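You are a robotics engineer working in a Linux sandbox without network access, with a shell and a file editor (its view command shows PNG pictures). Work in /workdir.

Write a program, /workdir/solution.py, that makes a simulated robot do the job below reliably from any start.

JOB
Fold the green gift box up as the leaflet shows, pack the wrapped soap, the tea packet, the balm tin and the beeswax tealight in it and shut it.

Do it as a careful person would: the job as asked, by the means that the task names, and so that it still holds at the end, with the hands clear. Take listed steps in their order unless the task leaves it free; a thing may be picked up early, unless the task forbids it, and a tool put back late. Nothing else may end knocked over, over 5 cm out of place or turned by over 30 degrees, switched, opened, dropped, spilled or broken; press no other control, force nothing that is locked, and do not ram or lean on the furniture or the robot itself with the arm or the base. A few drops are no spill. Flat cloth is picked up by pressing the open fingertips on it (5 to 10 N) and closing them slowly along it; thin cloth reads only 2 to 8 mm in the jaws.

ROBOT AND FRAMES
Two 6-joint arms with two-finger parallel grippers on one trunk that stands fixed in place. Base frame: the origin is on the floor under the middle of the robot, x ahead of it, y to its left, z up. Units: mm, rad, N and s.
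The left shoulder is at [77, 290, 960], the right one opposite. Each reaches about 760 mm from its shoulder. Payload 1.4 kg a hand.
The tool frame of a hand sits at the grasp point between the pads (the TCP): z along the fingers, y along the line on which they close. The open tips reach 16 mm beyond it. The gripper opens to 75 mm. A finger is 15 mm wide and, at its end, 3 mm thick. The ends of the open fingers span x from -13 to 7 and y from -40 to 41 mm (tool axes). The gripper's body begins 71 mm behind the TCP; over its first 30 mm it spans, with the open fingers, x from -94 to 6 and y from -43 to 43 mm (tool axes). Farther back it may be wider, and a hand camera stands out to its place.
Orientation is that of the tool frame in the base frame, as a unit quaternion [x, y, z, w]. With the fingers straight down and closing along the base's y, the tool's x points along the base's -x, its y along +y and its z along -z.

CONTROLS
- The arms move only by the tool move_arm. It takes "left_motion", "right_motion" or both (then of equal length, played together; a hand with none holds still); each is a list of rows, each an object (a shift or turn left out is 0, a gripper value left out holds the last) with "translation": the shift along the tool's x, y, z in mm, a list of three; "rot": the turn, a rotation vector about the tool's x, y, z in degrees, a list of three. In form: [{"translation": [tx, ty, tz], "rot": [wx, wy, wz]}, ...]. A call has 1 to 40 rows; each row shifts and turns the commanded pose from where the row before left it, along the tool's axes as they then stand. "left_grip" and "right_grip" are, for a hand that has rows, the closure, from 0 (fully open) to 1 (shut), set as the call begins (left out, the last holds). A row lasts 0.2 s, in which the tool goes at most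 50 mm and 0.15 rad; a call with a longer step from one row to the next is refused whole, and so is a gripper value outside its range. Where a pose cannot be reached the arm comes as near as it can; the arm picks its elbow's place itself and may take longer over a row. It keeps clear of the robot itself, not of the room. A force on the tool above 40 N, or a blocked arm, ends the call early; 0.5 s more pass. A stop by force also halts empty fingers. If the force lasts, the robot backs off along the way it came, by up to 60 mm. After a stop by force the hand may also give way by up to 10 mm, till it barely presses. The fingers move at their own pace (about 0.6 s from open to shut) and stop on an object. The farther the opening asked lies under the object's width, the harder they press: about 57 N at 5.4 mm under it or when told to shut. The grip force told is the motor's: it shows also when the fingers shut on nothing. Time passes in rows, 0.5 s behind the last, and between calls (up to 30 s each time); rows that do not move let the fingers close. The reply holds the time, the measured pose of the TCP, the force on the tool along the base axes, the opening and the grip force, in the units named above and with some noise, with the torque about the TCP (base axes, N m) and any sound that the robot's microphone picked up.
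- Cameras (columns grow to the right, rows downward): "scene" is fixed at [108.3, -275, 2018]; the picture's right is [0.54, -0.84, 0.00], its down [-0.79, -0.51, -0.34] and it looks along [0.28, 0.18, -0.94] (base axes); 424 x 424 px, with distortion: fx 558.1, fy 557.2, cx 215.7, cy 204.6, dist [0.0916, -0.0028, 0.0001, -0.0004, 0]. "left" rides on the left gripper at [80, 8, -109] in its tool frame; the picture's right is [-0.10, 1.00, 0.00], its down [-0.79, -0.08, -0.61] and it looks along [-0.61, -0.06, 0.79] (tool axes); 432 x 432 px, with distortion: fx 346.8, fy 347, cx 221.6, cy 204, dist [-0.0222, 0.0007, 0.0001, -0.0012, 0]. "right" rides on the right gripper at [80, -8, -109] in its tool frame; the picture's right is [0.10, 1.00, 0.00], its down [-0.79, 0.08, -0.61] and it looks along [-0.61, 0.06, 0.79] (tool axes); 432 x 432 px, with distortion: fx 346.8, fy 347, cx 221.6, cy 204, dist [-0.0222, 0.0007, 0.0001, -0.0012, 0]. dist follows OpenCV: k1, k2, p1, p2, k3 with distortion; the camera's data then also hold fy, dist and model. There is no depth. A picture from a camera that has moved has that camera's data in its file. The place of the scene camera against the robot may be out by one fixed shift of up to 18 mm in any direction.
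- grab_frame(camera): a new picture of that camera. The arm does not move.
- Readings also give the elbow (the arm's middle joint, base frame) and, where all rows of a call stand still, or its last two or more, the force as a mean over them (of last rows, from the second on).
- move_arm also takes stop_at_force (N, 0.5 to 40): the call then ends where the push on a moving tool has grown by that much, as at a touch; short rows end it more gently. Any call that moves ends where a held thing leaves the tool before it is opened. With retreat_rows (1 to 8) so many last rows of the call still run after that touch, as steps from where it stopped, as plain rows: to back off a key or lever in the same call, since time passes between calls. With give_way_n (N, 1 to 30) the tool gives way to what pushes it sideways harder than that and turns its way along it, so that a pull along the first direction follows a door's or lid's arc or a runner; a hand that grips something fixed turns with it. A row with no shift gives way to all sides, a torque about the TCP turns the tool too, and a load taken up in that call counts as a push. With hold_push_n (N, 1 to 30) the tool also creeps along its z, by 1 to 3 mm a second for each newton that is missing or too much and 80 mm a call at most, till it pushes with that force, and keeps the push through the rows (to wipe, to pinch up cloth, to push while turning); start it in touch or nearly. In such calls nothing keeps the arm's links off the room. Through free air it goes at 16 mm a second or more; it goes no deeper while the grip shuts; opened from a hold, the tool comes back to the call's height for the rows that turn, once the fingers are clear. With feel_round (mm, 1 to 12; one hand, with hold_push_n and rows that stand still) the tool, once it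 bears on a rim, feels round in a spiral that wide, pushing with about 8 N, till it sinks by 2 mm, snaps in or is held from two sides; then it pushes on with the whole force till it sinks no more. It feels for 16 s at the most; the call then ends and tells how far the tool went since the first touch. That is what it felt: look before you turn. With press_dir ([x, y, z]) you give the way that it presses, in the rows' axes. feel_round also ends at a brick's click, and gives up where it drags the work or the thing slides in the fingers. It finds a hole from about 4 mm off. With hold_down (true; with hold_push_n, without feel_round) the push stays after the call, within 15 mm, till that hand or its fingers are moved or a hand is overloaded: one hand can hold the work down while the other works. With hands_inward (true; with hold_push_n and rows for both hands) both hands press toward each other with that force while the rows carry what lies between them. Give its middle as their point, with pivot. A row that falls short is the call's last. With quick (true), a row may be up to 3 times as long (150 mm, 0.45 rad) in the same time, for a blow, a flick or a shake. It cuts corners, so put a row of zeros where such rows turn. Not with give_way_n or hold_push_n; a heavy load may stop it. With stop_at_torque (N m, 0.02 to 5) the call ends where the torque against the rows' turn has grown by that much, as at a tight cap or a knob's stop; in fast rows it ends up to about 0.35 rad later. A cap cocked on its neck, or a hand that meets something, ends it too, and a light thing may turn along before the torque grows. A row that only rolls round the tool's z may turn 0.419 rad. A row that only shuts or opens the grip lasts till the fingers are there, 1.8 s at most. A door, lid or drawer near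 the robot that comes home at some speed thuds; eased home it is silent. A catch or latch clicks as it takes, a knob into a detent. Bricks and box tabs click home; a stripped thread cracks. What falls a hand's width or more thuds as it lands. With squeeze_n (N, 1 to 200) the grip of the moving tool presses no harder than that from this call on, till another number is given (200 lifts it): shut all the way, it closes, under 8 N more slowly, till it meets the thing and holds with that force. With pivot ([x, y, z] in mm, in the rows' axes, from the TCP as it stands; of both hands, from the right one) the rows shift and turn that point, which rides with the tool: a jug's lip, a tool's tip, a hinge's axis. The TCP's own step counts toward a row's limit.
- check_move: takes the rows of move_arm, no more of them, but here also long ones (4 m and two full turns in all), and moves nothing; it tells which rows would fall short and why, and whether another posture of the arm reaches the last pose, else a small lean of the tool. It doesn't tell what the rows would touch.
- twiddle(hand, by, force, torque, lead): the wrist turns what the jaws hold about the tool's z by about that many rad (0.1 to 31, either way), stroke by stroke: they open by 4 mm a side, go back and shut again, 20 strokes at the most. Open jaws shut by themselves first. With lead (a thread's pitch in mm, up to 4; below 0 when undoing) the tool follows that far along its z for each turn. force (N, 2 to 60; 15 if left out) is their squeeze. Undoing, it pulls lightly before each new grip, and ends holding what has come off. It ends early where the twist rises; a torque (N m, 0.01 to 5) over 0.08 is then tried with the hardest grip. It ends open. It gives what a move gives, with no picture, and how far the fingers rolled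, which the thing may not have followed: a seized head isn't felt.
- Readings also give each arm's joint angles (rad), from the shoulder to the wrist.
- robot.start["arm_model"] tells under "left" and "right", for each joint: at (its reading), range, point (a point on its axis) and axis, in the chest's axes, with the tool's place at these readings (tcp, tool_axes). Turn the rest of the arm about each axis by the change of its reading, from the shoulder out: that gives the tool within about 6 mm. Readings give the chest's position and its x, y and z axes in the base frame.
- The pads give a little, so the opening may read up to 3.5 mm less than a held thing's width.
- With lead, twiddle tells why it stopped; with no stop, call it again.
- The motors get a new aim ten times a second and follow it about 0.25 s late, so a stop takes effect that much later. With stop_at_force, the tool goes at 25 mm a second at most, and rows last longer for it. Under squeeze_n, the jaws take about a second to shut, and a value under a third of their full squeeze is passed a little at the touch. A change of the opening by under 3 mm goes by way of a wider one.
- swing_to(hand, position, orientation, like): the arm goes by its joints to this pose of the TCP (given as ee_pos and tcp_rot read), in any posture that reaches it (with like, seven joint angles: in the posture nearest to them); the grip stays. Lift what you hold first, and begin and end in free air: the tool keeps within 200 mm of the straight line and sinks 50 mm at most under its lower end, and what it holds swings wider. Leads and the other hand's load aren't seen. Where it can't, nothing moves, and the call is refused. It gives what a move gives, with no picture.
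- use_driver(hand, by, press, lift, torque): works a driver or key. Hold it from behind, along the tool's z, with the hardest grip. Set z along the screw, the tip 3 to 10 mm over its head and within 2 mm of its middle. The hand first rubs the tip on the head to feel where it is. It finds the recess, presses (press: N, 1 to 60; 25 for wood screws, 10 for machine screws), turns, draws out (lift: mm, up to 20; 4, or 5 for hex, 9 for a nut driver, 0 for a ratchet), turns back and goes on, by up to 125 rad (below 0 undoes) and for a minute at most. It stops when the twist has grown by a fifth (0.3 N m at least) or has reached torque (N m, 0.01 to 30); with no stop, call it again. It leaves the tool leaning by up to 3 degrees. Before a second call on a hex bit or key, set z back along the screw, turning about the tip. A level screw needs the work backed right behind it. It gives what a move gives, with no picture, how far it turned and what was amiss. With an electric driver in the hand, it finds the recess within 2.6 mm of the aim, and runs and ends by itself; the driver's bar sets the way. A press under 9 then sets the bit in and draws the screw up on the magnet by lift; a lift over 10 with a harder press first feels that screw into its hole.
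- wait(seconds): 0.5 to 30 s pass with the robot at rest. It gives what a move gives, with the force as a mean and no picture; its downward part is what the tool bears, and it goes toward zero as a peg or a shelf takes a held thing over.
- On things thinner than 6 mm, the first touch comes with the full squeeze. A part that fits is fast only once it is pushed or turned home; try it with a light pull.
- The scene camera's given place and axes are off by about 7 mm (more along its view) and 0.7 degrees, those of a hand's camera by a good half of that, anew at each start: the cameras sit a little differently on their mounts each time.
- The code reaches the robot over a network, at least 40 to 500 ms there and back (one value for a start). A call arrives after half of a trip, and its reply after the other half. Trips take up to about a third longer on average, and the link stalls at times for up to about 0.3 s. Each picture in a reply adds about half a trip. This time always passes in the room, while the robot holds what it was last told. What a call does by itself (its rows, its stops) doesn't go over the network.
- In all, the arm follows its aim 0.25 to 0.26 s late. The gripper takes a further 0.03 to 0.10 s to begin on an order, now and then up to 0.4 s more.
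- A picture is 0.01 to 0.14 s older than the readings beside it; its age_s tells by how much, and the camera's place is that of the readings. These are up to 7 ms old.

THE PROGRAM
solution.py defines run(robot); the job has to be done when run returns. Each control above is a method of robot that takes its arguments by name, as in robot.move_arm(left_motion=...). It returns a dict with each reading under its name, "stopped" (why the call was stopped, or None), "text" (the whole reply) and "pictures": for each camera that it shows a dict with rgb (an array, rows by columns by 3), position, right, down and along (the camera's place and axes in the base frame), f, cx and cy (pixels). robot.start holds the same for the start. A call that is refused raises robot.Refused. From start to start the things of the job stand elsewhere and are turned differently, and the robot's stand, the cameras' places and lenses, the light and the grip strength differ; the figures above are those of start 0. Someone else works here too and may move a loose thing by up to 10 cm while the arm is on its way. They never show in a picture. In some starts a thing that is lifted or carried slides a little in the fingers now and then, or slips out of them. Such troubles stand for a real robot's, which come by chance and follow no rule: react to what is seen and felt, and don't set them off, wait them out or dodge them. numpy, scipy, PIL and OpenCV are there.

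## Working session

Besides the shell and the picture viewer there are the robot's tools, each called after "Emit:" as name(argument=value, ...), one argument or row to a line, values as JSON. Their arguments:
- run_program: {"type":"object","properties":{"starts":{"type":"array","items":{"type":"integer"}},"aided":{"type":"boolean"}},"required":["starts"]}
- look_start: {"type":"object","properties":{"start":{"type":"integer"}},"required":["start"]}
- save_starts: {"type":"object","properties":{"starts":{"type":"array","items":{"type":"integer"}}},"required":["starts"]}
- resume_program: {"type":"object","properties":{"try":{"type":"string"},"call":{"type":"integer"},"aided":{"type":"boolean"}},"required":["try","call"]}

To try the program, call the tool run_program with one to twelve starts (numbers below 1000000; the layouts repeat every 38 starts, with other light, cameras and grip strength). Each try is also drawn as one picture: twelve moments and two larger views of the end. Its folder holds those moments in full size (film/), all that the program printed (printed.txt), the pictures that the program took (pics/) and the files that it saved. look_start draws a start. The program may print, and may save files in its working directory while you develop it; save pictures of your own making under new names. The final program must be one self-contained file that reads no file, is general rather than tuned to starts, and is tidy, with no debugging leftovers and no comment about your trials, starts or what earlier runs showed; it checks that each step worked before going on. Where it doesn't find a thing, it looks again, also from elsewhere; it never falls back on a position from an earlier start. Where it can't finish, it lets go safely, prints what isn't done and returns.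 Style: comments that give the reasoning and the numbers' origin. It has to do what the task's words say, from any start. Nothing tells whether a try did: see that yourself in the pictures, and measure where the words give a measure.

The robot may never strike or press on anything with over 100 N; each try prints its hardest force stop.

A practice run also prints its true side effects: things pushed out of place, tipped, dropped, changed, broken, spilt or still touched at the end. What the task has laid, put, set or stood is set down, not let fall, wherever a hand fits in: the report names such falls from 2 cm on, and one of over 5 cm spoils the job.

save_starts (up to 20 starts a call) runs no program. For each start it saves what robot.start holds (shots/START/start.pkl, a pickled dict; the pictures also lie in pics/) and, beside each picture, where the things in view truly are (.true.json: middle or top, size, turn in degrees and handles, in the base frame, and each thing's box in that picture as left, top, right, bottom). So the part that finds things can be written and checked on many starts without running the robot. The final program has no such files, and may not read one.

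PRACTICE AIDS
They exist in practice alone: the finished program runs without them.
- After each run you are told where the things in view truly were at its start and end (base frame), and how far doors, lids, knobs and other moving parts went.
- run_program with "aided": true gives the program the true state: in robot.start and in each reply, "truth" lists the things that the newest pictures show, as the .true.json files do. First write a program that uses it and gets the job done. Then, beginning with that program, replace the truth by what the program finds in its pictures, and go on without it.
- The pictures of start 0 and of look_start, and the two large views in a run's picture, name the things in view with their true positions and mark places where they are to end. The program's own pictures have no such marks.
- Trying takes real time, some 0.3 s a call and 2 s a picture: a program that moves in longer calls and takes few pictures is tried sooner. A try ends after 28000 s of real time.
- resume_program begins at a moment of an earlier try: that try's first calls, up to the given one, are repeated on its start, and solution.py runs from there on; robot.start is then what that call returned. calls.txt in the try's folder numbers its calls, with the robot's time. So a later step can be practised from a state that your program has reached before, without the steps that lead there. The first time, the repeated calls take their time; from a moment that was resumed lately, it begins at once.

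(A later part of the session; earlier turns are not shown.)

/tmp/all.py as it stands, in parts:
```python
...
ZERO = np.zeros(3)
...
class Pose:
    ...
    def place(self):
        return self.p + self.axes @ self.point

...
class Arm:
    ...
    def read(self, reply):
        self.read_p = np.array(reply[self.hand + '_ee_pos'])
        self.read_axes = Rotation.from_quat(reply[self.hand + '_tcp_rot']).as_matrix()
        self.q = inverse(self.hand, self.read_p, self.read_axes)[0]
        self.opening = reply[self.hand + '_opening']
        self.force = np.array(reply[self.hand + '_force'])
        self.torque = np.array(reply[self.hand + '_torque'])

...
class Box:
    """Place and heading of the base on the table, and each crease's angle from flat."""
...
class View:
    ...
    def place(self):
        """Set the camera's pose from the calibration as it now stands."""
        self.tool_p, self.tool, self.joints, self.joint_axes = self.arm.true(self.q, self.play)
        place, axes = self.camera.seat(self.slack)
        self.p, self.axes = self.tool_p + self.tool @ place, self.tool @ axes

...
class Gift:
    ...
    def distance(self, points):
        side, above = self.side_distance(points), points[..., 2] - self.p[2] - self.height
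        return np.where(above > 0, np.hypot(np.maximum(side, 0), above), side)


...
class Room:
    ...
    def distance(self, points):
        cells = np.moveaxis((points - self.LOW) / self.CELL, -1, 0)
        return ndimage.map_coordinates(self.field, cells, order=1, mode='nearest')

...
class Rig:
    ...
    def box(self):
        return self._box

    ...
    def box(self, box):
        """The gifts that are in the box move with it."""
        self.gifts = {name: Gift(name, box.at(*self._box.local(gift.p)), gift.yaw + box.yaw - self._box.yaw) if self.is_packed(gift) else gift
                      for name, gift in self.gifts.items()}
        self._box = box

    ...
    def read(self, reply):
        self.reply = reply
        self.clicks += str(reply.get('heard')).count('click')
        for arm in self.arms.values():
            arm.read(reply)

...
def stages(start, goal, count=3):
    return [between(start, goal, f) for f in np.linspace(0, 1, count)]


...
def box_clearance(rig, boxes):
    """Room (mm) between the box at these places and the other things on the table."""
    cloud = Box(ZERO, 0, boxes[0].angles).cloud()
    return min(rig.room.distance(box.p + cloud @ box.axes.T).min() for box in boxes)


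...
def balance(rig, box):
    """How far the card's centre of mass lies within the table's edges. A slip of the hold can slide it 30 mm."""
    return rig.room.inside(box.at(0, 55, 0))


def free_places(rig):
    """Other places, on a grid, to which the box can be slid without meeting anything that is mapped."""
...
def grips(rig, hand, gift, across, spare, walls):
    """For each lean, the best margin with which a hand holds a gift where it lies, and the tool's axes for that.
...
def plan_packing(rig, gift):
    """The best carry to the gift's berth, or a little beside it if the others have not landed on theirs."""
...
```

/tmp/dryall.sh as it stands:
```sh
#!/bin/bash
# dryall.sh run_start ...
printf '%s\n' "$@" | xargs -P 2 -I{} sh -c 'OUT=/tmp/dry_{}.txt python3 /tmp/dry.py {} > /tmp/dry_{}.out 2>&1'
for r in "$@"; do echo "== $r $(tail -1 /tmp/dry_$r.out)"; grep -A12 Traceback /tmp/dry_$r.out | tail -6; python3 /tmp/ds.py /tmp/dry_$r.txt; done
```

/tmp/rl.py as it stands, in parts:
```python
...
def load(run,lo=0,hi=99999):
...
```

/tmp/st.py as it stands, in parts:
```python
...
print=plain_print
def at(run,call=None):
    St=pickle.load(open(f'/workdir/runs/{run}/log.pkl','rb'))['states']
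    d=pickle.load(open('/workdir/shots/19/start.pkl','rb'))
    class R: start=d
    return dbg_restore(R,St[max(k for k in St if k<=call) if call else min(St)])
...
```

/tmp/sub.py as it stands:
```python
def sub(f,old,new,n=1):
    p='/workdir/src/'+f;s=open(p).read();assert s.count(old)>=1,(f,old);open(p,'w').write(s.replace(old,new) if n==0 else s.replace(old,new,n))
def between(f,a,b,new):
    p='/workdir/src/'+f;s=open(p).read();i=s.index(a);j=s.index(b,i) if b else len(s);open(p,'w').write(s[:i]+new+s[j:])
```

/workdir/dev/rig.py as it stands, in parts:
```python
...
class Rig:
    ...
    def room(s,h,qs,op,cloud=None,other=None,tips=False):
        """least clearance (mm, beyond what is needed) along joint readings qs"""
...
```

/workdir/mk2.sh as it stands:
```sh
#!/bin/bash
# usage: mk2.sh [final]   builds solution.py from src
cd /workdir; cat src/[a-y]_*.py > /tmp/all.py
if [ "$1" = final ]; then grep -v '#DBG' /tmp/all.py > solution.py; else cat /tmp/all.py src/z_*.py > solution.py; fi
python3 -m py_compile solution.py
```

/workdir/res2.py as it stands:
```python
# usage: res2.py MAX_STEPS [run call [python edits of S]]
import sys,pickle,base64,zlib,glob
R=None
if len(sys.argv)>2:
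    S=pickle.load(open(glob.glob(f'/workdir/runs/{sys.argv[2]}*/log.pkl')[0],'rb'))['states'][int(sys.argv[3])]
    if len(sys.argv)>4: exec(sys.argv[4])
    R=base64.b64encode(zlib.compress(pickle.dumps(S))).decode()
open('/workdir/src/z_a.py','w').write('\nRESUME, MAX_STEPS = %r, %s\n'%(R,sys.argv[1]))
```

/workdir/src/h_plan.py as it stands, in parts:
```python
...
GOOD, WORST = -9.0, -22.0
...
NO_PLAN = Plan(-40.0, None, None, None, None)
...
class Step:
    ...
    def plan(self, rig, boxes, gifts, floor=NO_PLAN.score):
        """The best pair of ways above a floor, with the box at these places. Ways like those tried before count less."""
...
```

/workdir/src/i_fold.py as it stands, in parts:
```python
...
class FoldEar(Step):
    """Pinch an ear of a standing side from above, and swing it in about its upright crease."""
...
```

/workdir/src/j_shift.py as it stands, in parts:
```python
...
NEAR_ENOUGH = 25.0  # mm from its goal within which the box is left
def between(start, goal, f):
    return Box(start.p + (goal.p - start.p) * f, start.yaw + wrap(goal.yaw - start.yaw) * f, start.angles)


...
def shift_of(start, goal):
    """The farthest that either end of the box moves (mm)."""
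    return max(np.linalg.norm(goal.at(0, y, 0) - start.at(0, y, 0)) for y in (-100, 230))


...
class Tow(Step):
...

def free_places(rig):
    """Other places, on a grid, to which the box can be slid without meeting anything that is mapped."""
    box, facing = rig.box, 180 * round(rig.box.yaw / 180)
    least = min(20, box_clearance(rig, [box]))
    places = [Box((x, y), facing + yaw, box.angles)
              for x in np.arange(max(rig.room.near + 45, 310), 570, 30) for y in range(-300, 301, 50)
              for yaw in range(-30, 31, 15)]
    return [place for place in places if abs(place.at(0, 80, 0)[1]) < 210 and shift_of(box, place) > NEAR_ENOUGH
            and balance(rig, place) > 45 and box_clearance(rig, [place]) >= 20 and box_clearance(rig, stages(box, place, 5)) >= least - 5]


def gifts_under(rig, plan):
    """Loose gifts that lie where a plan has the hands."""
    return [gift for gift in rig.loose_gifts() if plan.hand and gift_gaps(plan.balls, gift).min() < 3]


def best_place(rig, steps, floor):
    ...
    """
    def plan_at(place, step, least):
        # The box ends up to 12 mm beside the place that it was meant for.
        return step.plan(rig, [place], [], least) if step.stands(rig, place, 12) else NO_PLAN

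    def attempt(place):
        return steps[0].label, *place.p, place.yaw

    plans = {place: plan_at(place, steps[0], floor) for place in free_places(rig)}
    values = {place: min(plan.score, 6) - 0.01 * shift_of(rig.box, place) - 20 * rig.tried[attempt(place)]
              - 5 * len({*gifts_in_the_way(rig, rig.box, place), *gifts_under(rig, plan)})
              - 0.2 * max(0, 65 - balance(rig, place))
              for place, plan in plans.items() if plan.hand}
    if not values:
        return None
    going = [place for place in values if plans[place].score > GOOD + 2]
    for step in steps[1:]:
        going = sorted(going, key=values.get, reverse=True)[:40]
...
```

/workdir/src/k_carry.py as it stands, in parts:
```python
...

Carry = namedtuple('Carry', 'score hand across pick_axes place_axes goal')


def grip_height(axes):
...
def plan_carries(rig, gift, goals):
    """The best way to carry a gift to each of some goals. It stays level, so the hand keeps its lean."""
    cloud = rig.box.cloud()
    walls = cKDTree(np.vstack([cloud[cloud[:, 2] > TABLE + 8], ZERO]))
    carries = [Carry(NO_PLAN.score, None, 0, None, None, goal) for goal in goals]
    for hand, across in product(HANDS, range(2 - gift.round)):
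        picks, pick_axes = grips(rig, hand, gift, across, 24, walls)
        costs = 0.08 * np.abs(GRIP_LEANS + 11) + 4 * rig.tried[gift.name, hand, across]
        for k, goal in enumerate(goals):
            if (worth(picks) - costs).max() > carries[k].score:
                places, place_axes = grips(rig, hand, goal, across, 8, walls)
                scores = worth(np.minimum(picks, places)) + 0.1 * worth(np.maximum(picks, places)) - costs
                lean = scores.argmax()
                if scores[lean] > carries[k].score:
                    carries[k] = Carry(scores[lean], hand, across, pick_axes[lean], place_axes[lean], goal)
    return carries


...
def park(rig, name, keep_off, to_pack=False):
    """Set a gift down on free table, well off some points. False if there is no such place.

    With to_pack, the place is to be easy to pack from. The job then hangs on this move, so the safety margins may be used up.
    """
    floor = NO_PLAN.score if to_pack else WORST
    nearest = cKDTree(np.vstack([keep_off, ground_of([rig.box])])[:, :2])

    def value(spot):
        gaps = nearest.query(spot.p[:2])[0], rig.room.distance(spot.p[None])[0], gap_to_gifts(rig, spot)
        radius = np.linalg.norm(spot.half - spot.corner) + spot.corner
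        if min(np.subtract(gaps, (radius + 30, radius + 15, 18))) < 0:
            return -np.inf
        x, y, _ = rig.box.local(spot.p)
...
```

View /workdir/runs/071_start253/film.png

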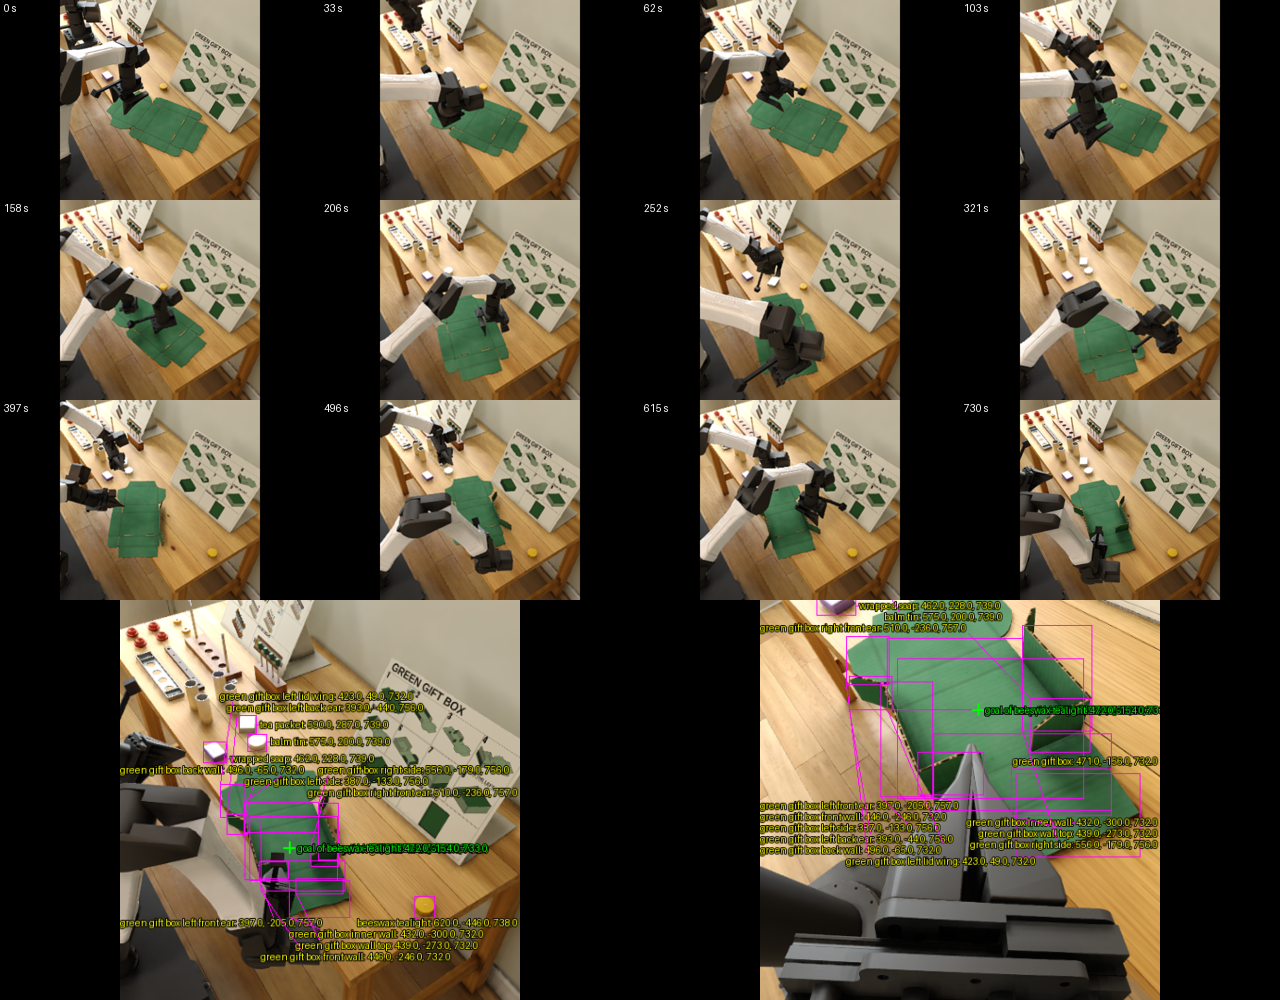

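```bash
cd /workdir; cat /tmp/st.py; cat > /tmp/q3.py <<'E'
exec(open('/tmp/st.py').read())
import sys
if sys.argv[1]=='a':
    rig=at('071_start253',284)
    P=free_places(rig); print('places',len(P),'clear',box_clearance(rig,[rig.box]),'near',rig.room.near)
    print(sorted({(int(p.p[0]),int(p.p[1])) for p in P}))
    for ear in ('back ear+','back ear-'):
        st=FoldEar(rig.box,ear,165)
        sc=sorted(((round(st.plan(rig,[p],[]).score),int(p.p[0]),int(p.p[1]),p.yaw) for p in P),reverse=True)
        print(ear,st.plan(rig,[rig.box],[]).score,sc[:8])
    st=FoldEar(rig.box,'back ear+',165)
    A=[Box((x,y),yaw,rig.box.angles) for x in np.arange(max(rig.room.near+45,310),570,30) for y in range(-300,301,50) for yaw in range(-45,46,15)]
    A=[p for p in A if box_clearance(rig,[p])>=10]
    sc=sorted(((round(st.plan(rig,[p],[],-22).score),int(p.p[0]),int(p.p[1]),p.yaw,round(box_clearance(rig,[p])),round(box_clearance(rig,stages(rig.box,p,5))),round(balance(rig,p)),round(p.at(0,80,0)[1])) for p in A),reverse=True)
    print(len(A)); [print(s) for s in sc[:22] if s[0]>-40]
else:
    L=pickle.load(open('/workdir/runs/071_start234/log.pkl','rb')); print(sorted(L['states'])[-8:])
    rig=at('071_start234',sorted(L['states'])[-3])
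    print({n:(g.p,round(g.yaw)) for n,g in rig.gifts.items()})
    g=rig.gifts['tea packet']; walls=cKDTree(ZERO[None])
    for drop in (None,'soap'):
        if drop: s=rig.gifts.pop(drop)
        for ac in (0,1):
            for sp in (24,12): print(drop,ac,sp,grips(rig,'left',g,ac,sp,walls)[0].round())
    print('room',rig.room.distance(g.p[None]), plan_packing(rig,g).score)
    rig.gifts['soap']=s
    for n in rig.gifts: print(n,plan_packing(rig,rig.gifts[n]).score)
E
(timeout 100 python3 /tmp/q3.py a > /tmp/qa.txt 2>&1 &  timeout 100 python3 /tmp/q3.py b > /tmp/qb.txt 2>&1; wait); cat /tmp/qa.txt /tmp/qb.txt; grep -a -B3 -A3 "say Trouble\|say The box does" runs/071_start{251,261,231}/lines.txt | cut -c1-170 | cut -d/ -f2- | head -50
```

```text
# rig at a logged state: rig=at('064_start63',242)
import os;os.environ['OMP_NUM_THREADS']='1'
import sys,glob,pickle,time,json
from PIL import Image
for f in sorted(glob.glob('/workdir/src/[a-z]_*.py')): exec(compile(open(f).read(),f,'exec'))
print=plain_print
def at(run,call=None):
    St=pickle.load(open(f'/workdir/runs/{run}/log.pkl','rb'))['states']
    d=pickle.load(open('/workdir/shots/19/start.pkl','rb'))
    class R: start=d
    return dbg_restore(R,St[max(k for k in St if k<=call) if call else min(St)])
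def draw(rig,boxes=(),out='/tmp/m.png',pts=()):
    G=table_grid((150,-620),(850,620),2)
    D=rig.room.distance(G.reshape(-1,3)+EZ*8).reshape(G.shape[:2]);I=rig.room.inside(G)
    im=np.full(G.shape[:2]+(3,),230,np.uint8);im[I<0]=150;im[D<3]=(60,60,60)
    for b,c in zip((rig.box,*boxes),[(0,140,0),(0,0,255),(255,0,0),(255,0,255)]):
        for n,p in PLATES.items(): cv2.polylines(im,[((b.on(n,p.corners)[:,:2]-(150,-620))/2)[:,::-1].astype(np.int32)],True,c,1)
    for g in rig.gifts.values(): cv2.fillConvexPoly(im,cv2.convexHull(((g.corners()[:,:2]-(150,-620))/2)[:,::-1].astype(np.int32)),(255,120,0))
    for p in pts: cv2.circle(im,[int((p[1]+620)/2),int((p[0]-150)/2)],2,(255,0,0),-1)
    Image.fromarray(im[::-1,::-1]).save(out)
places 110 clear 85.26401200446057 near 394.0
[(439, -250), (439, -200), (439, -150), (439, -100), (439, -50), (439, 0), (439, 50), (469, -250), (469, -200), (469, -150), (469, -100), (469, -50), (469, 0), (469, 50), (499, -250), (499, -200), (499, -150), (499, -100), (499, -50), (499, 0), (499, 50), (529, -250), (529, -200), (529, -150), (529, -100), (529, -50), (529, 0), (529, 50), (559, -250), (559, -200), (559, -150), (559, -100), (559, -50), (559, 0)]
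back ear+ -40.0 [(-24, 469, -250, 30), (-36, 469, -250, 15), (-40, 559, 0, 15), (-40, 559, 0, 0), (-40, 559, -50, 15), (-40, 559, -50, 0), (-40, 559, -100, 15), (-40, 559, -100, 0)]
back ear- -10.343806774675468 [(6, 559, -50, 15), (6, 559, -100, 0), (6, 559, -150, 0), (6, 559, -200, 0), (6, 529, -50, 15), (6, 529, -100, 15), (6, 529, -150, 0), (6, 529, -200, 0)]
228
(4, 439, 50, 15, 10, 10, 31, 127)
(2, 529, -300, 45, 46, 46, 96, -243)
(0, 469, 50, 15, 10, 10, 61, 127)
(0, 439, 50, 0, 17, 17, 45, 130)
(0, 439, -300, 0, 162, 85, 45, -220)
(-12, 499, -300, 30, 99, 85, 78, -231)
(-15, 469, -250, 45, 96, 85, 36, -193)
(-17, 499, -250, 45, 66, 66, 66, -193)
(-17, 469, -300, 15, 168, 85, 61, -223)
(-17, 439, -200, 15, 184, 85, 31, -123)
(-17, 439, -250, 15, 191, 85, 31, -173)
(-17, 439, -300, 15, 198, 85, 31, -223)
(-19, 469, -300, 45, 105, 85, 36, -243)
(-20, 469, -200, 45, 96, 85, 36, -143)
(-20, 439, 0, 15, 60, 60, 31, 77)
[638, 651, 657, 663, 666, 669, 672, 675]
{'tealight': (array([613. , 292.5, 730. ]), 0), 'balm tin': (array([646.5, 148.5, 730. ]), 0), 'soap': (array([638., 392., 730.]), 30), 'tea packet': (array([567. , 423.5, 730. ]), 7)}
None 0 24 [-16. -16. -21. -24. -15. -18. -22. -25.]
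None 0 12 [-16. -16. -21. -24. -15. -18. -22. -25.]
None 1 24 [-121.  -70.  -25.  -25.  -25.  -29.  -31.  -31.]
None 1 12 [-121.  -70.  -24.  -24.  -23.  -29.  -31.  -31.]
soap 0 24 [-16. -16. -21. -24. -15. -18. -22. -25.]
soap 0 12 [-16. -16. -21. -24. -15. -18. -22. -25.]
soap 1 24 [-121.  -70.  -25.  -25.  -25.  -29.  -31.  -31.]
soap 1 12 [-121.  -70.  -24.  -24.  -23.  -29.  -31.  -31.]
room [31.5] -37.0
tealight 10.706272688057101
balm tin 5.275315373480785
tea packet -37.0
soap 6.128088592414054
071_start251/lines.txt-596   balm tin gripped 48.9 [455.4 308.7 741.5] | ([454.0, 304.0, 739.0], 167.0, 0)
071_start251/lines.txt-597   route left lacks 9 [ 59.  32.  31.  55. 255. 306.] [59. 32. 20. 55. 52. 62.] [134.  70.  24. 279.  52.  62.]
071_start251/lines.txt-601   confirm 0.30 [-2.8  0.7  0. ] 0.4 152
071_start251/lines.txt:601 say The box does not show under the balm tin, which goes back to where it lay.
071_start251/lines.txt-601   route left lacks 9 [134.  66.  20. 278.  49.  59.] [58. 30. 17. 53. 49. 59.] [ 58.  30.  31.  53. 254. 306.]
071_start251/lines.txt-609   balm tin down 48.9 [455.  306.1 730.3] | ([454.0, 301.0, 739.0], 167.0, 1)
071_start251/lines.txt-612   traced balm tin 1.19 [454. 308. 730.] 0 [-1. -1.  0.] 0 | ([454.0, 301.0, 739.0], 167.0)
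--
071_start261/lines.txt-814   balm tin gripped 48.7 [ 421.  -461.8  739.3] | ([415.0, -462.0, 739.0], -102.0, 0)
071_start261/lines.txt-815   route right lacks 9 [126.  34.  31. 558. 366. 421.] [119.  34.  23. 144.  52.  56.] [139.  70.  23. 144.  52.  56.]
071_start261/lines.txt-818   confirm 0.14 [ 0.2 -1.9  0. ] -0.5 120
071_start261/lines.txt:818 say The box does not show under the balm tin, which goes back to where it lay.
071_start261/lines.txt-818   route right lacks 9 [137.  66.  19. 142.  48.  53.] [119.  30.  19. 142.  48.  53.] [126.  30.  31. 557. 365. 420.]
071_start261/lines.txt-826   balm tin down 48.7 [ 418.2 -459.2  729.9] | ([412.0, -460.0, 739.0], -102.0, 0)
071_start261/lines.txt-829   traced balm tin 1.10 [ 419. -461.  730.] 0 [-3.  2.  0.] 0 | ([412.0, -460.0, 739.0], -102.0)
--
071_start231/lines.txt-811   span 129
071_start231/lines.txt-812   upper [ 5.1 75.1] tuck [-55.8  40. ] | back 85 lid 74 flap 103
071_start231/lines.txt-813 stopped stopped in row 5 (left hand): the force on the tool passed its limit at 40 N (the readings are from after the stop); the
071_start231/lines.txt:813 say Trouble: stopped in row 5 (left hand): the force on the tool passed its limit at 40 N (the readings are from after the stop)
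071_start231/lines.txt-821 box 0.90 [ 377. -158.] 0 back 86 lid 94 flap 86 wing- 95 | off [5. 2.] 0 wing-=89
071_start231/lines.txt-821   state 819 cpu 108
071_start231/lines.txt-821 plan PressLid lid 14 ('right', ((-30, -20, 48), 16), None)
```

```bash
cd /workdir; python3 - <<'E'
import sys; sys.path.insert(0,'/tmp')
from sub import *
between('j_shift.py','def free_places(rig):','def gifts_under','''def free_places(rig, bold=False):
    """Other places, on a grid, to which the box can be slid without meeting anything that is mapped.

    A bold search turns the box farther, and lets it come nearer to the table's edges and to other things.
    """
    most_turn, most_aside, least_balance, room = (45, 250, 40, 10) if bold else (30, 210, 45, 20)
    box, facing = rig.box, 180 * round(rig.box.yaw / 180)
    on_the_way = min(room, box_clearance(rig, [box])) - 5
    places = [Box((x, y), facing + yaw, box.angles)
              for x in np.arange(max(rig.room.near + 45, 310), 570, 30) for y in range(-300, 301, 25 if bold else 50)
              for yaw in range(-most_turn, most_turn + 1, 15)]
    return [place for place in places
            if abs(place.at(0, 80, 0)[1]) < most_aside and shift_of(box, place) > NEAR_ENOUGH and balance(rig, place) > least_balance
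            and box_clearance(rig, [place]) >= room and box_clearance(rig, stages(box, place, 5)) >= on_the_way]


''')
sub('j_shift.py','''    plans = {place: plan_at(place, steps[0], floor) for place in free_places(rig)}
''','''    for bold in (False, True):
        plans = {place: plan_at(place, steps[0], floor) for place in free_places(rig, bold)}
        if floor == GOOD or any(plan.hand and not rig.tried[attempt(place)] for place, plan in plans.items()):
            break
''')
sub('k_carry.py',"Carry = namedtuple('Carry', 'score hand across pick_axes place_axes goal')\n","Carry = namedtuple('Carry', 'score hand across pick_axes place_axes goal')\nHOPELESS = -54.0  # the worth of the 12 mm of safety margin, and of the 6 by which balls and map overstate things\n")
sub('k_carry.py','Carry(NO_PLAN.score, None','Carry(HOPELESS, None')
sub('k_carry.py','floor = NO_PLAN.score if to_pack','floor = HOPELESS if to_pack')
E
python3 res2.py 99; ./mk2.sh; timeout 200 /tmp/dryall.sh 071_start253:284 071_start234:663; grep -a "best place\|carry" /tmp/dry_071_start253:284.txt /tmp/dry_071_start234:663.txt | cut -d: -f3- | cut -c1-120
```

```text
== 071_start253:284 rows 2512 pics 76
be+ -40R, ->(469 50 15 -0), be+ -40R, ->(439 50 0 0), be+ -40R, ->(439 -275 0 -7), shift, be+ -7R, be- 6R, Ov top -3R, Ov front -22R, ->(469 -100 15 -0), carry:soap14l, shift, Ov front -0R, RollIn front 7R, Lv wing+ 2L, Ov wing+ -14L, ->(529 -100 30 0), shift, Ov wing+ -2L, Lv wing- -40R, ->(559 -200 15 -0), shift, Lv wing- -0L, Ov wing- -0R, Lv flap -5R, Ov flap 12L, StandBack back -18L, ->(499 -150 15 -7), shift, StandBack back -7L, ->(469 0 30 8), shift, carry:tea-6l, carry:soap-4l, carry:balm11l, carry:tealight7r, Shut lid 8L, PressLid lid 14L, 
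say done
, end  cpu 36
== 071_start234:663 rows 88 pics 2
carry:tea-46l, 
say Not done the tea packet does not get into the box
, end  cpu 4
286 best place [469.  50.] 15 -0 value 24 of 364 12
286 best place [439.  50.] 0 0 value 13 of 364 12
286 best place [ 439. -275.] 0 -7 value 4 of 364 12
345 best place [ 469. -100.] 15 -0 value 10 of 116 65
345 carry soap 14 left 0 [451.5 233.5] -> [614. 119.] 30
423 best place [ 529. -100.] 30 0 value -1 of 118 16
446 best place [ 559. -200.] 15 -0 value 22 of 129 32
506 best place [ 499. -150.] 15 -7 value -8 of 144 33
530 best place [469.   0.] 30 8 value -9 for packing of 48
539 carry tea packet -6 left 1 [582.5 294. ] -> [424.3   5.4] 30
553 carry soap -4 left 0 [614. 119.] -> [455.2 -38. ] 30
567 carry balm tin 11 left 0 [566.5 206.5] -> [482.6  42.5] 30
581 carry tealight 7 right 0 [ 611. -439.] -> [515.7   5. ] 30
665 carry tea packet -46 left 0 [567.  423.5] -> [492. 320.] 0
```

```bash
cd /workdir; cut -c1-160 /tmp/dry_071_start234:663.txt | head -30; cat /tmp/dry.py | head -50; sed -n 1,14p /tmp/dry_071_start253:284.txt | cut -c1-140
```

```text
665   state 665 cpu 0
665 pack tea packet -48
665 carry tea packet -46 left 0 [567.  423.5] -> [492. 320.] 0
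670   tea packet gripped 59.0 [567.6 421.7 744.6] | None
674   tea packet down 59.0 [492.2 321.9 731. ] | None
678   tea packet left [492. 320. 730.] | None
678   state 678 cpu 4
678 pack tea packet 15
678 say Not done the tea packet does not get into the box
682 end  cpu 4
# dry run with a perfect robot and perfect sight.  usage: dry.py run[:call] | start N (get_bearings only)
import os;os.environ['OMP_NUM_THREADS']='1'
import sys,glob,pickle,time,json
os.chdir('/tmp')
exec(compile(open('/workdir/solution.py').read(),'solution.py','exec'))
arg=sys.argv[1]
d=pickle.load(open('/workdir/shots/19/start.pkl','rb'));d.update(truth=[],stopped=None,text='');RIG=[];PICS=d['pictures'];HELD={}
class Fake:
    start=d
    class Refused(Exception): pass
    def move_arm(s,**k):
        rig=RIG[0]
        for h in HANDS:
            if h+'_grip' in k:
                fr=sys._getframe(1);w=0
                while fr:
                    n=fr.f_code.co_qualname
                    if k.get('squeeze_n',200)<50 or k[h+'_grip']==1 and 'squeeze_n' in k: w=max(w,fr.f_locals['width']-1 if n=='carry_gift' else {'FoldEar.perform':2,'Tow.perform':8,'Lever.perform':30}.get(n,0))
                    fr=fr.f_back
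                d[h+'_opening']=max(75*(1-k[h+'_grip']),w)
            if h+'_motion' in k:
                p,R=forward(h,rig.arms[h].aim)[:2];d[h+'_ee_pos']=p.tolist();d[h+'_tcp_rot']=Rotation.from_matrix(R).as_quat().tolist()
                assert 0<len(k[h+'_motion'])<=40
                for r in k[h+'_motion']: assert np.linalg.norm(r['translation'])<=50 and np.linalg.norm(r['rot'])*DEG<=0.15
        LOG['rows']=LOG.get('rows',0)+max(len(k.get(h+'_motion',[])) for h in HANDS)
        return d
    def grab_frame(s,camera):
        a=RIG[0].arms[camera];c=RIG[0].cameras[camera];ax=a.read_axes@c.given[1];LOG['pics']=LOG.get('pics',0)+1
        return dict(text='',pictures={camera:dict(PICS[camera],position=a.read_p+a.read_axes@c.given[0],right=ax[:,0],down=ax[:,1],along=ax[:,2])})
    def swing_to(s,**k): return d
i0=Rig.__init__;r0=dbg_restore
def init(s,r): i0(s,r);RIG.append(s)
Rig.__init__=init
def dbg_restore(robot,S): RIG.append(r0(robot,S));return RIG[0]
def dbg_dump(): open(os.environ.get('OUT','/tmp/lines.txt'),'w').write('\n'.join(LOG['lines']))
if arg!='start':
    import base64,zlib
    run_,_,call=arg.partition(':');St=pickle.load(open(f'/workdir/runs/{run_}/log.pkl','rb'))['states'];S=St[int(call) if call else min(St)]
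    RESUME=base64.b64encode(zlib.compress(pickle.dumps(S)));MAX_STEPS=int(sys.argv[2]) if len(sys.argv)>2 else 99
    def measure_box(views,guess,unsure): return guess,np.zeros(20),0.9
    def spot_box(rig,hand,held=()): rig.snap(hand,held);return rig.box
    def dbg_box(*a): pass
    def note_gift(rig,name,views,middle=None,reach=0): return rig.gifts[name]
    def confirm_gift(rig,hand,gift): trace_gift(rig.snap(hand),gift,rig.box);return gift
    def settle_together(*a): pass
    e0=Overfold.raise_edge
    Overfold.raise_edge=lambda *a:e0(*a) or True
    s0=RollIn.squeeze
    RollIn.squeeze=lambda *a:s0(*a) or True
    MOST_TRIES=3;rest_angle=lambda a:0.62*(a-13)
286   state 286 cpu 0
286 plan FoldEar back ear+ -40 (None, None, None)
286 best place [469.  50.] 15 -0 value 24 of 364 12
286 plan FoldEar back ear+ -40 (None, None, None)
286 best place [439.  50.] 0 0 value 13 of 364 12
286 plan FoldEar back ear+ -40 (None, None, None)
286 best place [ 439. -275.] 0 -7 value 4 of 364 12
286 shift ((14.0), 'left', ((0, 225, 3.0), 2), ((0, -30, 3.0), 33)) to [ 439. -275.  730.] -8.881784197001252e-15
290   drag 0.37 [-0.5 -0.5] [ 0.  -0.7]
291   drag 0.74 [-0.3  0.1] [-0.2 -0.2]
292   drag 1.00 [-0.2  0.2] [-0.2  0. ]
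296 plan FoldEar back ear+ -7 ('right', (1, 0, -10), ((0, 220, 3.0), 119))
304   swung | 
310   state 308 cpu 13
```

```bash
cd /workdir; cp -r src keep/src_072; ./mk2.sh final; wc solution.py; grep -n -i "dbg\|pickle\|truth\|open(\|time\.\|\.score\[\|gifts\.score\|gift\.score" solution.py; python3 -m pyflakes solution.py 2>&1 | head; python3 - <<'E'
import ast,builtins,symtable,re
src=open('/workdir/solution.py').read()
ns={}; exec(compile(src,'s','exec'),ns)
def walk(t):
    for s in t.get_symbols():
        if s.is_global() and s.is_referenced() and s.get_name() not in ns and not hasattr(builtins,s.get_name()): print('undefined',t.get_name(),s.get_name())
        if t.get_type()=='function' and s.is_local() and not s.is_referenced() and not s.is_parameter() and s.get_name()!='_' and not any(s.get_name() in [x.get_name() for x in c.get_symbols()] for c in t.get_children()): print('unused',t.get_name(),s.get_name())
    for c in t.get_children(): walk(c)
walk(symtable.symtable(src,'s','exec'))
for n in ns:
    if not n.startswith('__') and len(re.findall(r'\b'+n+r'\b',src))<2: print('unused global',n)
for m in set(re.findall(r'def (\w+)',src)):
    if len(re.findall(r'\b'+m+r'\b',src))<2: print('unused def',m)
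print(max(map(len,src.split('\n'))))
E
cat src/c_box.py src/d_see.py src/e_room.py src/g_look.py <(sed -n 1,100p src/j_shift.py) | grep -v "#DBG" | grep -o '#.*\|""".*' | cut -c1-170
```

```text
  3121  21068 159601 solution.py
1682:    """Look for a gift about where it last was, and then all over the table, from elsewhere each time."""
python3.13: No module named pyflakes
undefined top name
undefined top crease
undefined top hand
undefined top stance
undefined top lean
unused __init__ creases
unused hand_mask k
unused fit_boxes left
unused search_box grid
unused weakest_side radii
unused genexpr at
unused find_edges red
unused run count
unused run done
unused clearances radii
unused let_go way
unused viewpoint sights
unused check_box f
unused genexpr field
unused holding x
unused holding y
unused holding z
unused __init__ places
unused __init__ way
unused perform rest
unused __init__ places
unused squeeze width
unused perform lifting
unused play pose
unused __init__ way
unused ground_of cloud
unused gifts_in_the_way sweep
unused gifts_in_the_way there
unused free_places most_turn
unused free_places most_aside
unused free_places least_balance
unused free_places facing
unused free_places on_the_way
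unused best_place plan_at
unused packing_place shut
unused gap_to_gifts outline
unused park floor
unused park value
unused global MOVING
153
# ---------------------------------------------------------------- the box
# thickness of the board
# The flat blank, measured in calibrated pictures: x across, y from the middle
# of the base toward the lid. Each panel has its parent, a point of its crease,
# the way out from that crease, and its outline.
# |x| and y of the two slots in the base
"""A panel and all that hang on it."""
"""A panel as a convex solid, with points along its rim and over its face."""
# Faces and creases are green; cut edges show the brown core.
"""Where rays (in the blank's frame) first meet the plate, and whether it is green there."""
"""Place and heading of the base on the table, and each crease's angle from flat."""
"""A crease's angle; the two creases at the wall's top count as one."""
"""Axes and origin that take the flat blank's coordinates to the room, for one panel."""
"""A point of the crease, the way out from it with the panel unfolded, and the axis of the fold."""
"""For each ray: depth of the nearest panel, its index (-1 for none), and whether it shows green."""
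"""Points on the rims of both faces of some panels, the rims' directions, and the panels' indices."""
# What follows once the inner wall's tabs are in their slots. Most of it is then hidden.
"""Only a flap that is tucked in keeps the lid from springing up again."""
# ---------------------------------------------------------------- seeing the box
"""A turn about an axis through a point, as the speed of the origin and the spin."""
"""A hand camera: its lens, and its seat on the hand."""
"""The camera's true place and axes in the tool frame."""
"""Pixels that the camera's own hand may cover."""
# A finger's corners as x, thickness and z; it is straight on the camera's side.
# wide until the camera's seat is known
"""A picture, freed of distortion, with the arm's state when it was taken."""
# what the calibration leaves unexplained in this one picture
# Green over red is about +0.3 on the card, 0 on the robot and -0.2 on wood, in sun or shade.
"""Set the camera's pose from the calibration as it now stands."""
"""Mark what the robot hides, and where it or a gift may stand in front of the card."""
"""Where the lines of sight through points meet a level plane."""
"""How far points move along directions in the picture (px) with a twist."""
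"""+1 where the picture is green, -1 where it is not, 0 where it cannot tell."""
"""How the camera moves with each of the arm's 18 errors."""
"""Look for the box's green edges within reach (px) of where the model has them.
"""
# An edge shows where the model is green on one side only, by this panel's doing.
# The ratio's edge leans toward the darker side; the plain difference's does not.
"""Where the open fingertips are in the pictures of one camera, as pairs of tool point and pixel.
"""
# the fingers' straight side
# 3 mm from its end, a finger's outside is 41 mm from the middle.
# Spread of an arm's errors from start to start (see Arm.errors), and of one picture's slack.
"""Fit boxes to the edges in their views, by reweighted least squares.
"""
# Neighbouring points share their errors, so each counts as a quarter.
# The picture's slack is solved for and taken out of the joint problem.
# found to about a pixel
"""Fill the hull of points that are given as row and column."""
"""The place within radius of the box, and the heading among yaws, that covers the green best.
"""
"""Try a crease at all angles, and keep the one at which its panel's edges show best."""
# The wall's top is too narrow to show, so it is judged by the inner wall, and folds first. The lid has no free edge.
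"""Fit the box to views. The creases in `before` (parents first) have been worked from those angles, and may be far off the guess."""
# A panel that carries others shows little of itself, so it is also tried as expected, as it was, and halfway.
# ---------------------------------------------------------------- the gifts and the table
# Half length, half width, radius of the corners, height, and the colour that marks it.
# radius of the orange label inside the tin's bare rim
"""A gift where it lies: the middle of its underside, and the heading of its length."""
"""Points around the underside, then around the top."""
"""Brightness, and the shares of red, green and blue in it."""
"""How purple, pale and yellow each pixel is.
"""
"""Weights by colour that give 1 on a perfect match: its colour within its outline, none just outside."""
# its bare sides mirror the wood
# Print covers the middle, and it is the rim that tells the place.
# The tin's label is nearly as yellow, but has a pale rim.
"""Places over an area, the gift's best match at each, and the heading among yaws that gives it.
"""
"""Contrast across the poorest quarter of a gift's outline. A corner of some larger thing has none there."""
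"""Up to five places in an area where a gift may lie, each with its score."""
# Seen at a slant, an oblong packet may look square, so its heading is sought anew with each view's own outline.
# nothing else is purple
"""Search an area for gifts that lie at the height floor, and give those that show.
"""
"""Points 3 mm apart on the level edges of a gift that a camera sees, and the edges' directions."""
"""Find a gift in a close-up, within 18 mm and 15 degrees of where it should be; None if it is not there.
"""
# in units of the wood's grain
# Each pixel's edge as a vector at twice its angle, so that both contrasts count alike; none is longer than 1.
# a gift scores over 1; a wrong place that shares two of its sides, up to 0.85
"""The table's edges, and the height of whatever else stands on it."""
# the leaflet's stand: its height, and its rise per mm behind its foot
# heights of the tallest candle gear and of the mould tubes
"""Until they are seen, reckon with low things up to x = reach, and the easel's height beyond."""
"""How far points lie within the table's near edge and right end."""
"""The top is more yellow than the floor; its edges run along the base's axes."""
"""Map what stands on the table: it is where no picture sees wood, the card or a gift."""
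# The tubes stand in a group past the gifts, and one may have been missed: keep above all from the first one on.
"""The mould tubes have the colour of the wood; only the pale rings of their mouths show."""
# ---------------------------------------------------------------- looking
"""The pose from which a hand's camera shows most of some points, with the other arm's balls at `other`.
"""
# The fingers fill the picture's lower middle, so the camera aims a little above them.
"""Take a picture with each hand of its points, from about that tilt, both at once. The fingers are shut."""
# Each hand keeps to its own side, and two lines of sight tell most when 50 degrees apart.
# a picture from nearby does as well
"""Points over a square of the table."""
"""Pictures of all the table that the arms can reach, in overlapping squares."""
"""Six pictures of the blank with the fingers open, from postures as unlike as may be."""
"""Fit the arms' errors and the blank's place together. Gives the share of its edges that lie where they should.
"""
"""Find the blank, calibrate the arms on it, and map the table and the gifts."""
# under half of the blank
# a sound fit has 0.7 to 0.9 of its edges in place
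"""Search views for gifts, about a place or all over the table, and note where they lie. False if none shows."""
# Much else is plain and pale, so more is asked of this match.
"""Look at a gift from the hand that is over it, and note where it lies."""
"""Look for a gift about where it last was, and then all over the table, from elsewhere each time."""
"""Look at the box and fit it anew. The creases in rig.expected have been worked, and should have those angles."""
# A step may have worked, or not at all, or halfway.
# it may have slid, or someone may have moved it by up to 10 cm
"""The box as one hand's camera now sees it past what the hand holds, or None if it is not where it was."""
# A box in its place has over half of its edges there. A handful of edges tells nothing.
"""Just before touching the box, see that it is still there, and take this arm's own word for where."""
# ---------------------------------------------------------------- shifting the box
# mm from its goal within which the box is left
"""The farthest that either end of the box moves (mm)."""
"""Slide the card along with shut fingertips pressed on it: the pads hold better than the table does.
"""
# the card creeps under the pads, and follows about four fifths of the way
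"""Once the front wall is locked it is stiff enough to be a handle."""
# the inner wall has sprung out
```

```bash
cd /workdir; sed -i '/^MOVING = /d' src/b_arm.py; grep -c MOVING src/*.py | grep -v ":0"; ./mk2.sh final; python3 -c "exec(open('solution.py').read()); print('ok', run)"; cp solution.py keep/final_072.py
```

```text
ok <function run at 0x7f0d5dcc0d60>
```

Emit:
run_program(
  starts=[300,301,302,303,304,305,306,307,308,309],
)

```text
start 300: the program ran to its end; ended at 1481 s after 716 calls; force stops 0; side effects: none; picture: runs/072_start300/film.png
truly, at the start (base frame, mm): green gift box middle [499.0, -176.0, 731.0], turned -11.0 degrees; wrapped soap middle [517.0, 362.0, 739.0], turned -121.0 degrees; green gift box inside top [499.0, -174.0, 733.0], turned -11.0 degrees; tea packet middle [440.0, 282.0, 739.0], turned 174.0 degrees; balm tin middle [603.0, 174.0, 739.0], turned -140.0 degrees; beeswax tealight middle [531.0, 262.0, 738.0], turned 51.0 degrees; green gift box left back ear middle [408.0, -63.0, 731.0], turned to 0.0 degrees (shut 90.0, open 0.0); green gift box left side middle [390.0, -155.0, 731.0], turned to 0.0 degrees (shut 90.0, open 0.0); green gift box left lid wing middle [436.0, 25.0, 731.0], turned to 0.0 degrees (shut 90.0, open 0.0); mould tube middle [452.0, 545.0, 772.0], turned -90.0 degrees; mould tube middle [452.0, 470.0, 772.0], turned -90.0 degrees; green gift box left front ear middle [371.0, -248.0, 731.0], turned to -0.0 degrees (shut 90.0, open 0.0); green gift box back wall middle [517.0, -84.0, 731.0], turned to -0.0 degrees (shut 90.0, open 0.0); green gift box lid middle [534.0, 3.0, 731.0], turned to -0.0 degrees (shut 90.0, open 0.0); pouring pan middle [422.0, 750.0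, 737.0], turned -90.0 degrees; mould tube middle [537.0, 545.0, 772.0], turned -90.0 degrees
truly, at the end (base frame, mm): green gift box middle [412.0, -56.0, 731.0], turned -30.0 degrees; mould tube middle [452.0, 470.0, 772.0], turned -90.0 degrees; green gift box wall top middle [378.0, -113.0, 781.0], turned to 87.5 degrees (shut 90.0, open 0.0); green gift box front wall middle [377.0, -116.0, 756.0], turned to 89.4 degrees (shut 90.0, open 0.0); green gift box inner wall middle [380.0, -110.0, 757.0], turned to 91.8 degrees (shut 90.0, open 0.0); green gift box lid flap middle [382.0, -106.0, 754.0], turned to 84.2 degrees (shut 90.0, open 0.0); mould tube middle [452.0, 545.0, 772.0], turned -90.0 degrees; mould tube middle [537.0, 470.0, 772.0], turned -90.0 degrees; green gift box lid middle [415.0, -50.0, 777.0], turned to 95.3 degrees (shut 90.0, open 0.0); green gift box right side middle [486.0, -100.0, 756.0], turned to 90.1 degrees (shut 90.0, open 0.0); green gift box left back ear middle [394.0, 30.0, 756.0], turned to 89.4 degrees (shut 90.0, open 0.0); green gift box left side middle [337.0, -13.0, 756.0], turned to 90.0 degrees (shut 90.0, open 0.0); green gift box left lid wing middle [344.0, -11.0, 759.0], turned to 93.6 degrees (shut 90.0, open 0.0); mould tube middle [537.0, 545.0, 772.0], turned -90.0 degrees; green gift box back wall middle [447.0, 4.0, 756.0], turned to 87.6 degrees (shut 90.0, open 0.0); wick pin middle [682.0, 453.0, 800.0], turned -90.0 degrees
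truly, parts that move: green gift box left back ear turns from 90 (shut) to 0 (open) degrees: 0 at the start, -73 to 161.9 on the way, 89.4 at the end; green gift box left side turns from 90 (shut) to 0 (open) degrees: 0 at the start, 0 to 159.3 on the way, 90 at the end; green gift box left lid wing turns from 90 (shut) to 0 (open) degrees: 0 at the start, 0 to 162.8 on the way, 93.6 at the end; green gift box left front ear turns from 90 (shut) to 0 (open) degrees: -0 at the start, -73 to 159.8 on the way, 89.6 at the end; green gift box back wall turns from 90 (shut) to 0 (open) degrees: -0 at the start, -1.9 to 90.6 on the way, 87.6 at the end; green gift box lid turns from 90 (shut) to 0 (open) degrees: -0 at the start, -0.2 to 95.4 on the way, 95.3 at the end; green gift box inner wall turns from 90 (shut) to 0 (open) degrees: -0 at the start, -0 to 109.3 on the way, 91.8 at the end; green gift box wall top turns from 90 (shut) to 0 (open) degrees: -0 at the start, -0 to 148.9 on the way, 87.5 at the end
The box is folded, packed and shut.

start 301: the program ran to its end; ended at 1789 s after 773 calls; force stops 0; side effects: none; picture: runs/072_start301/film.png
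truly, at the start (base frame, mm): green gift box middle [448.0, -353.0, 731.0], turned 21.0 degrees; wrapped soap middle [304.0, 218.0, 739.0], turned 88.0 degrees; green gift box inside top [447.0, -352.0, 733.0], turned 21.0 degrees; tea packet middle [470.0, 5.0, 739.0], turned -153.0 degrees; balm tin middle [342.0, 88.0, 739.0], turned -127.0 degrees; beeswax tealight middle [326.0, 0.0, 738.0], turned 67.0 degrees; mould tube middle [352.0, 395.0, 772.0], turned -90.0 degrees; mould tube middle [437.0, 395.0, 772.0], turned -90.0 degrees; mould tube middle [352.0, 320.0, 772.0], turned -90.0 degrees; mould tube middle [437.0, 320.0, 772.0], turned -90.0 degrees; wick pin middle [582.0, 405.0, 800.0], turned -90.0 degrees; wick pin middle [582.0, 371.0, 800.0], turned -90.0 degrees; wick bar middle [402.0, 600.0, 736.0], turned -90.0 degrees; pouring pan middle [322.0, 600.0, 737.0], turned -90.0 degrees; wick pin middle [582.0, 303.0, 800.0], turned -90.0 degrees; green gift box left lid wing middle [288.0, -216.0, 731.0], turned to 0.0 degrees (shut 90.0, open 0.0)
truly, at the end (base frame, mm): green gift box middle [318.0, -156.0, 731.0], turned 0.0 degrees; green gift box inside top [318.0, -154.0, 733.0], turned 0.0 degrees; mould tube middle [352.0, 320.0, 772.0], turned -90.0 degrees; mould tube middle [352.0, 395.0, 772.0], turned -90.0 degrees; green gift box wall top middle [318.0, -222.0, 781.0], turned to 88.3 degrees (shut 90.0, open 0.0); green gift box front wall middle [318.0, -225.0, 756.0], turned to 89.5 degrees (shut 90.0, open 0.0); green gift box inner wall middle [318.0, -219.0, 757.0], turned to 92.2 degrees (shut 90.0, open 0.0); green gift box lid flap middle [318.0, -214.0, 754.0], turned to 82.8 degrees (shut 90.0, open 0.0); mould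 tube middle [437.0, 395.0, 772.0], turned -90.0 degrees; green gift box lid middle [318.0, -149.0, 777.0], turned to 95.3 degrees (shut 90.0, open 0.0); green gift box left side middle [231.0, -156.0, 756.0], turned to 89.8 degrees (shut 90.0, open 0.0); green gift box left lid wing middle [236.0, -151.0, 759.0], turned to 91.9 degrees (shut 90.0, open 0.0); green gift box right side middle [404.0, -156.0, 756.0], turned to 89.8 degrees (shut 90.0, open 0.0); green gift box left back ear middle [259.0, -90.0, 756.0], turned to 89.4 degrees (shut 90.0, open 0.0); green gift box back wall middle [318.0, -86.0, 756.0], turned to 87.6 degrees (shut 90.0, open 0.0); wick pin middle [582.0, 337.0, 800.0], turned -90.0 degrees
truly, parts that move: green gift box left lid wing turns from 90 (shut) to 0 (open) degrees: 0 at the start, 0 to 163.9 on the way, 91.9 at the end; green gift box left side turns from 90 (shut) to 0 (open) degrees: 0 at the start, 0 to 141.9 on the way, 89.8 at the end; green gift box left back ear turns from 90 (shut) to 0 (open) degrees: 0 at the start, -16 to 164.5 on the way, 89.4 at the end; green gift box left front ear turns from 90 (shut) to 0 (open) degrees: -0 at the start, -16 to 160.9 on the way, 89.6 at the end; green gift box back wall turns from 90 (shut) to 0 (open) degrees: -0 at the start, -2.3 to 90.6 on the way, 87.6 at the end; green gift box lid turns from 90 (shut) to 0 (open) degrees: -0 at the start, -0.1 to 95.3 on the way, 95.3 at the end; green gift box right back ear turns from 90 (shut) to 0 (open) degrees: 0 at the start, -58.6 to 162.4 on the way, 89.7 at the end; green gift box front wall turns from 90 (shut) to 0 (open) degrees: -0 at the start, -0.1 to 90.7 on the way, 89.5 at the end
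The box is folded, packed and shut.

start 302: the program ran to its end; ended at 1569 s after 769 calls; force stops 0; side effects: none; picture: runs/072_start302/film.png
truly, at the start (base frame, mm): green gift box middle [490.0, -208.0, 731.0], turned -4.0 degrees; wrapped soap middle [406.0, 339.0, 739.0], turned 63.0 degrees; green gift box inside top [490.0, -206.0, 733.0], turned -4.0 degrees; tea packet middle [632.0, 292.0, 739.0], turned 85.0 degrees; balm tin middle [420.0, 238.0, 739.0], turned 180.0 degrees; beeswax tealight middle [501.0, 196.0, 738.0], turned -148.0 degrees; green gift box left back ear middle [386.0, -107.0, 731.0], turned to 0.0 degrees (shut 90.0, open 0.0); green gift box left side middle [379.0, -200.0, 731.0], turned to 0.0 degrees (shut 90.0, open 0.0); green gift box left lid wing middle [403.0, -16.0, 731.0], turned to 0.0 degrees (shut 90.0, open 0.0); green gift box back wall middle [497.0, -114.0, 731.0], turned to -0.0 degrees (shut 90.0, open 0.0); green gift box left front ear middle [373.0, -295.0, 731.0], turned to -0.0 degrees (shut 90.0, open 0.0); green gift box lid middle [503.0, -26.0, 731.0], turned to -0.0 degrees (shut 90.0, open 0.0); mould tube middle [452.0, 470.0, 772.0], turned -90.0 degrees; green gift box front wall middle [484.0, -301.0, 731.0], turned to -0.0 degrees (shut 90.0, open 0.0); green gift box lid flap middle [509.0, 58.0, 731.0], turned to 0.0 degrees (shut 90.0, open 0.0); green gift box wall top middle [482.0, -329.0, 731.0], turned to -0.0 degrees (shut 90.0, open 0.0)
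truly, at the end (base frame, mm): green gift box middle [404.0, -23.0, 731.0], turned -29.0 degrees; green gift box inside top [405.0, -21.0, 733.0], turned -29.0 degrees; mould tube middle [452.0, 470.0, 772.0], turned -90.0 degrees; green gift box wall top middle [372.0, -80.0, 781.0], turned to 88.5 degrees (shut 90.0, open 0.0); green gift box front wall middle [370.0, -83.0, 756.0], turned to 89.4 degrees (shut 90.0, open 0.0); green gift box inner wall middle [374.0, -77.0, 757.0], turned to 90.9 degrees (shut 90.0, open 0.0); green gift box lid flap middle [376.0, -73.0, 754.0], turned to 84.1 degrees (shut 90.0, open 0.0); mould tube middle [537.0, 470.0, 772.0], turned -90.0 degrees; green gift box left front ear middle [322.0, -52.0, 756.0], turned to 89.6 degrees (shut 90.0, open 0.0); green gift box left back ear middle [385.0, 64.0, 756.0], turned to 89.4 degrees (shut 90.0, open 0.0); green gift box left side middle [329.0, 20.0, 756.0], turned to 90.0 degrees (shut 90.0, open 0.0); mould tube middle [537.0, 545.0, 772.0], turned -90.0 degrees; green gift box lid middle [408.0, -16.0, 777.0], turned to 95.3 degrees (shut 90.0, open 0.0); green gift box right side middle [480.0, -65.0, 756.0], turned to 90.1 degrees (shut 90.0, open 0.0); green gift box right lid wing middle [476.0, -57.0, 759.0], turned to 96.9 degrees (shut 90.0, open 0.0); green gift box back wall middle [438.0, 39.0, 756.0], turned to 87.6 degrees (shut 90.0, open 0.0)
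truly, parts that move: green gift box left back ear turns from 90 (shut) to 0 (open) degrees: 0 at the start, -73.8 to 162.1 on the way, 89.4 at the end; green gift box left side turns from 90 (shut) to 0 (open) degrees: 0 at the start, 0 to 159.5 on the way, 90 at the end; green gift box left lid wing turns from 90 (shut) to 0 (open) degrees: 0 at the start, 0 to 163.9 on the way, 94.6 at the end; green gift box back wall turns from 90 (shut) to 0 (open) degrees: -0 at the start, -3 to 90.6 on the way, 87.6 at the end; green gift box left front ear turns from 90 (shut) to 0 (open) degrees: -0 at the start, -73.9 to 162.8 on the way, 89.6 at the end; green gift box lid turns from 90 (shut) to 0 (open) degrees: -0 at the start, -0.4 to 95.3 on the way, 95.3 at the end; green gift box front wall turns from 90 (shut) to 0 (open) degrees: -0 at the start, -0.1 to 90.6 on the way, 89.4 at the end; green gift box lid flap turns from 90 (shut) to 0 (open) degrees: 0 at the start, 0 to 116.2 on the way, 84.1 at the end
The box is folded, packed and shut.

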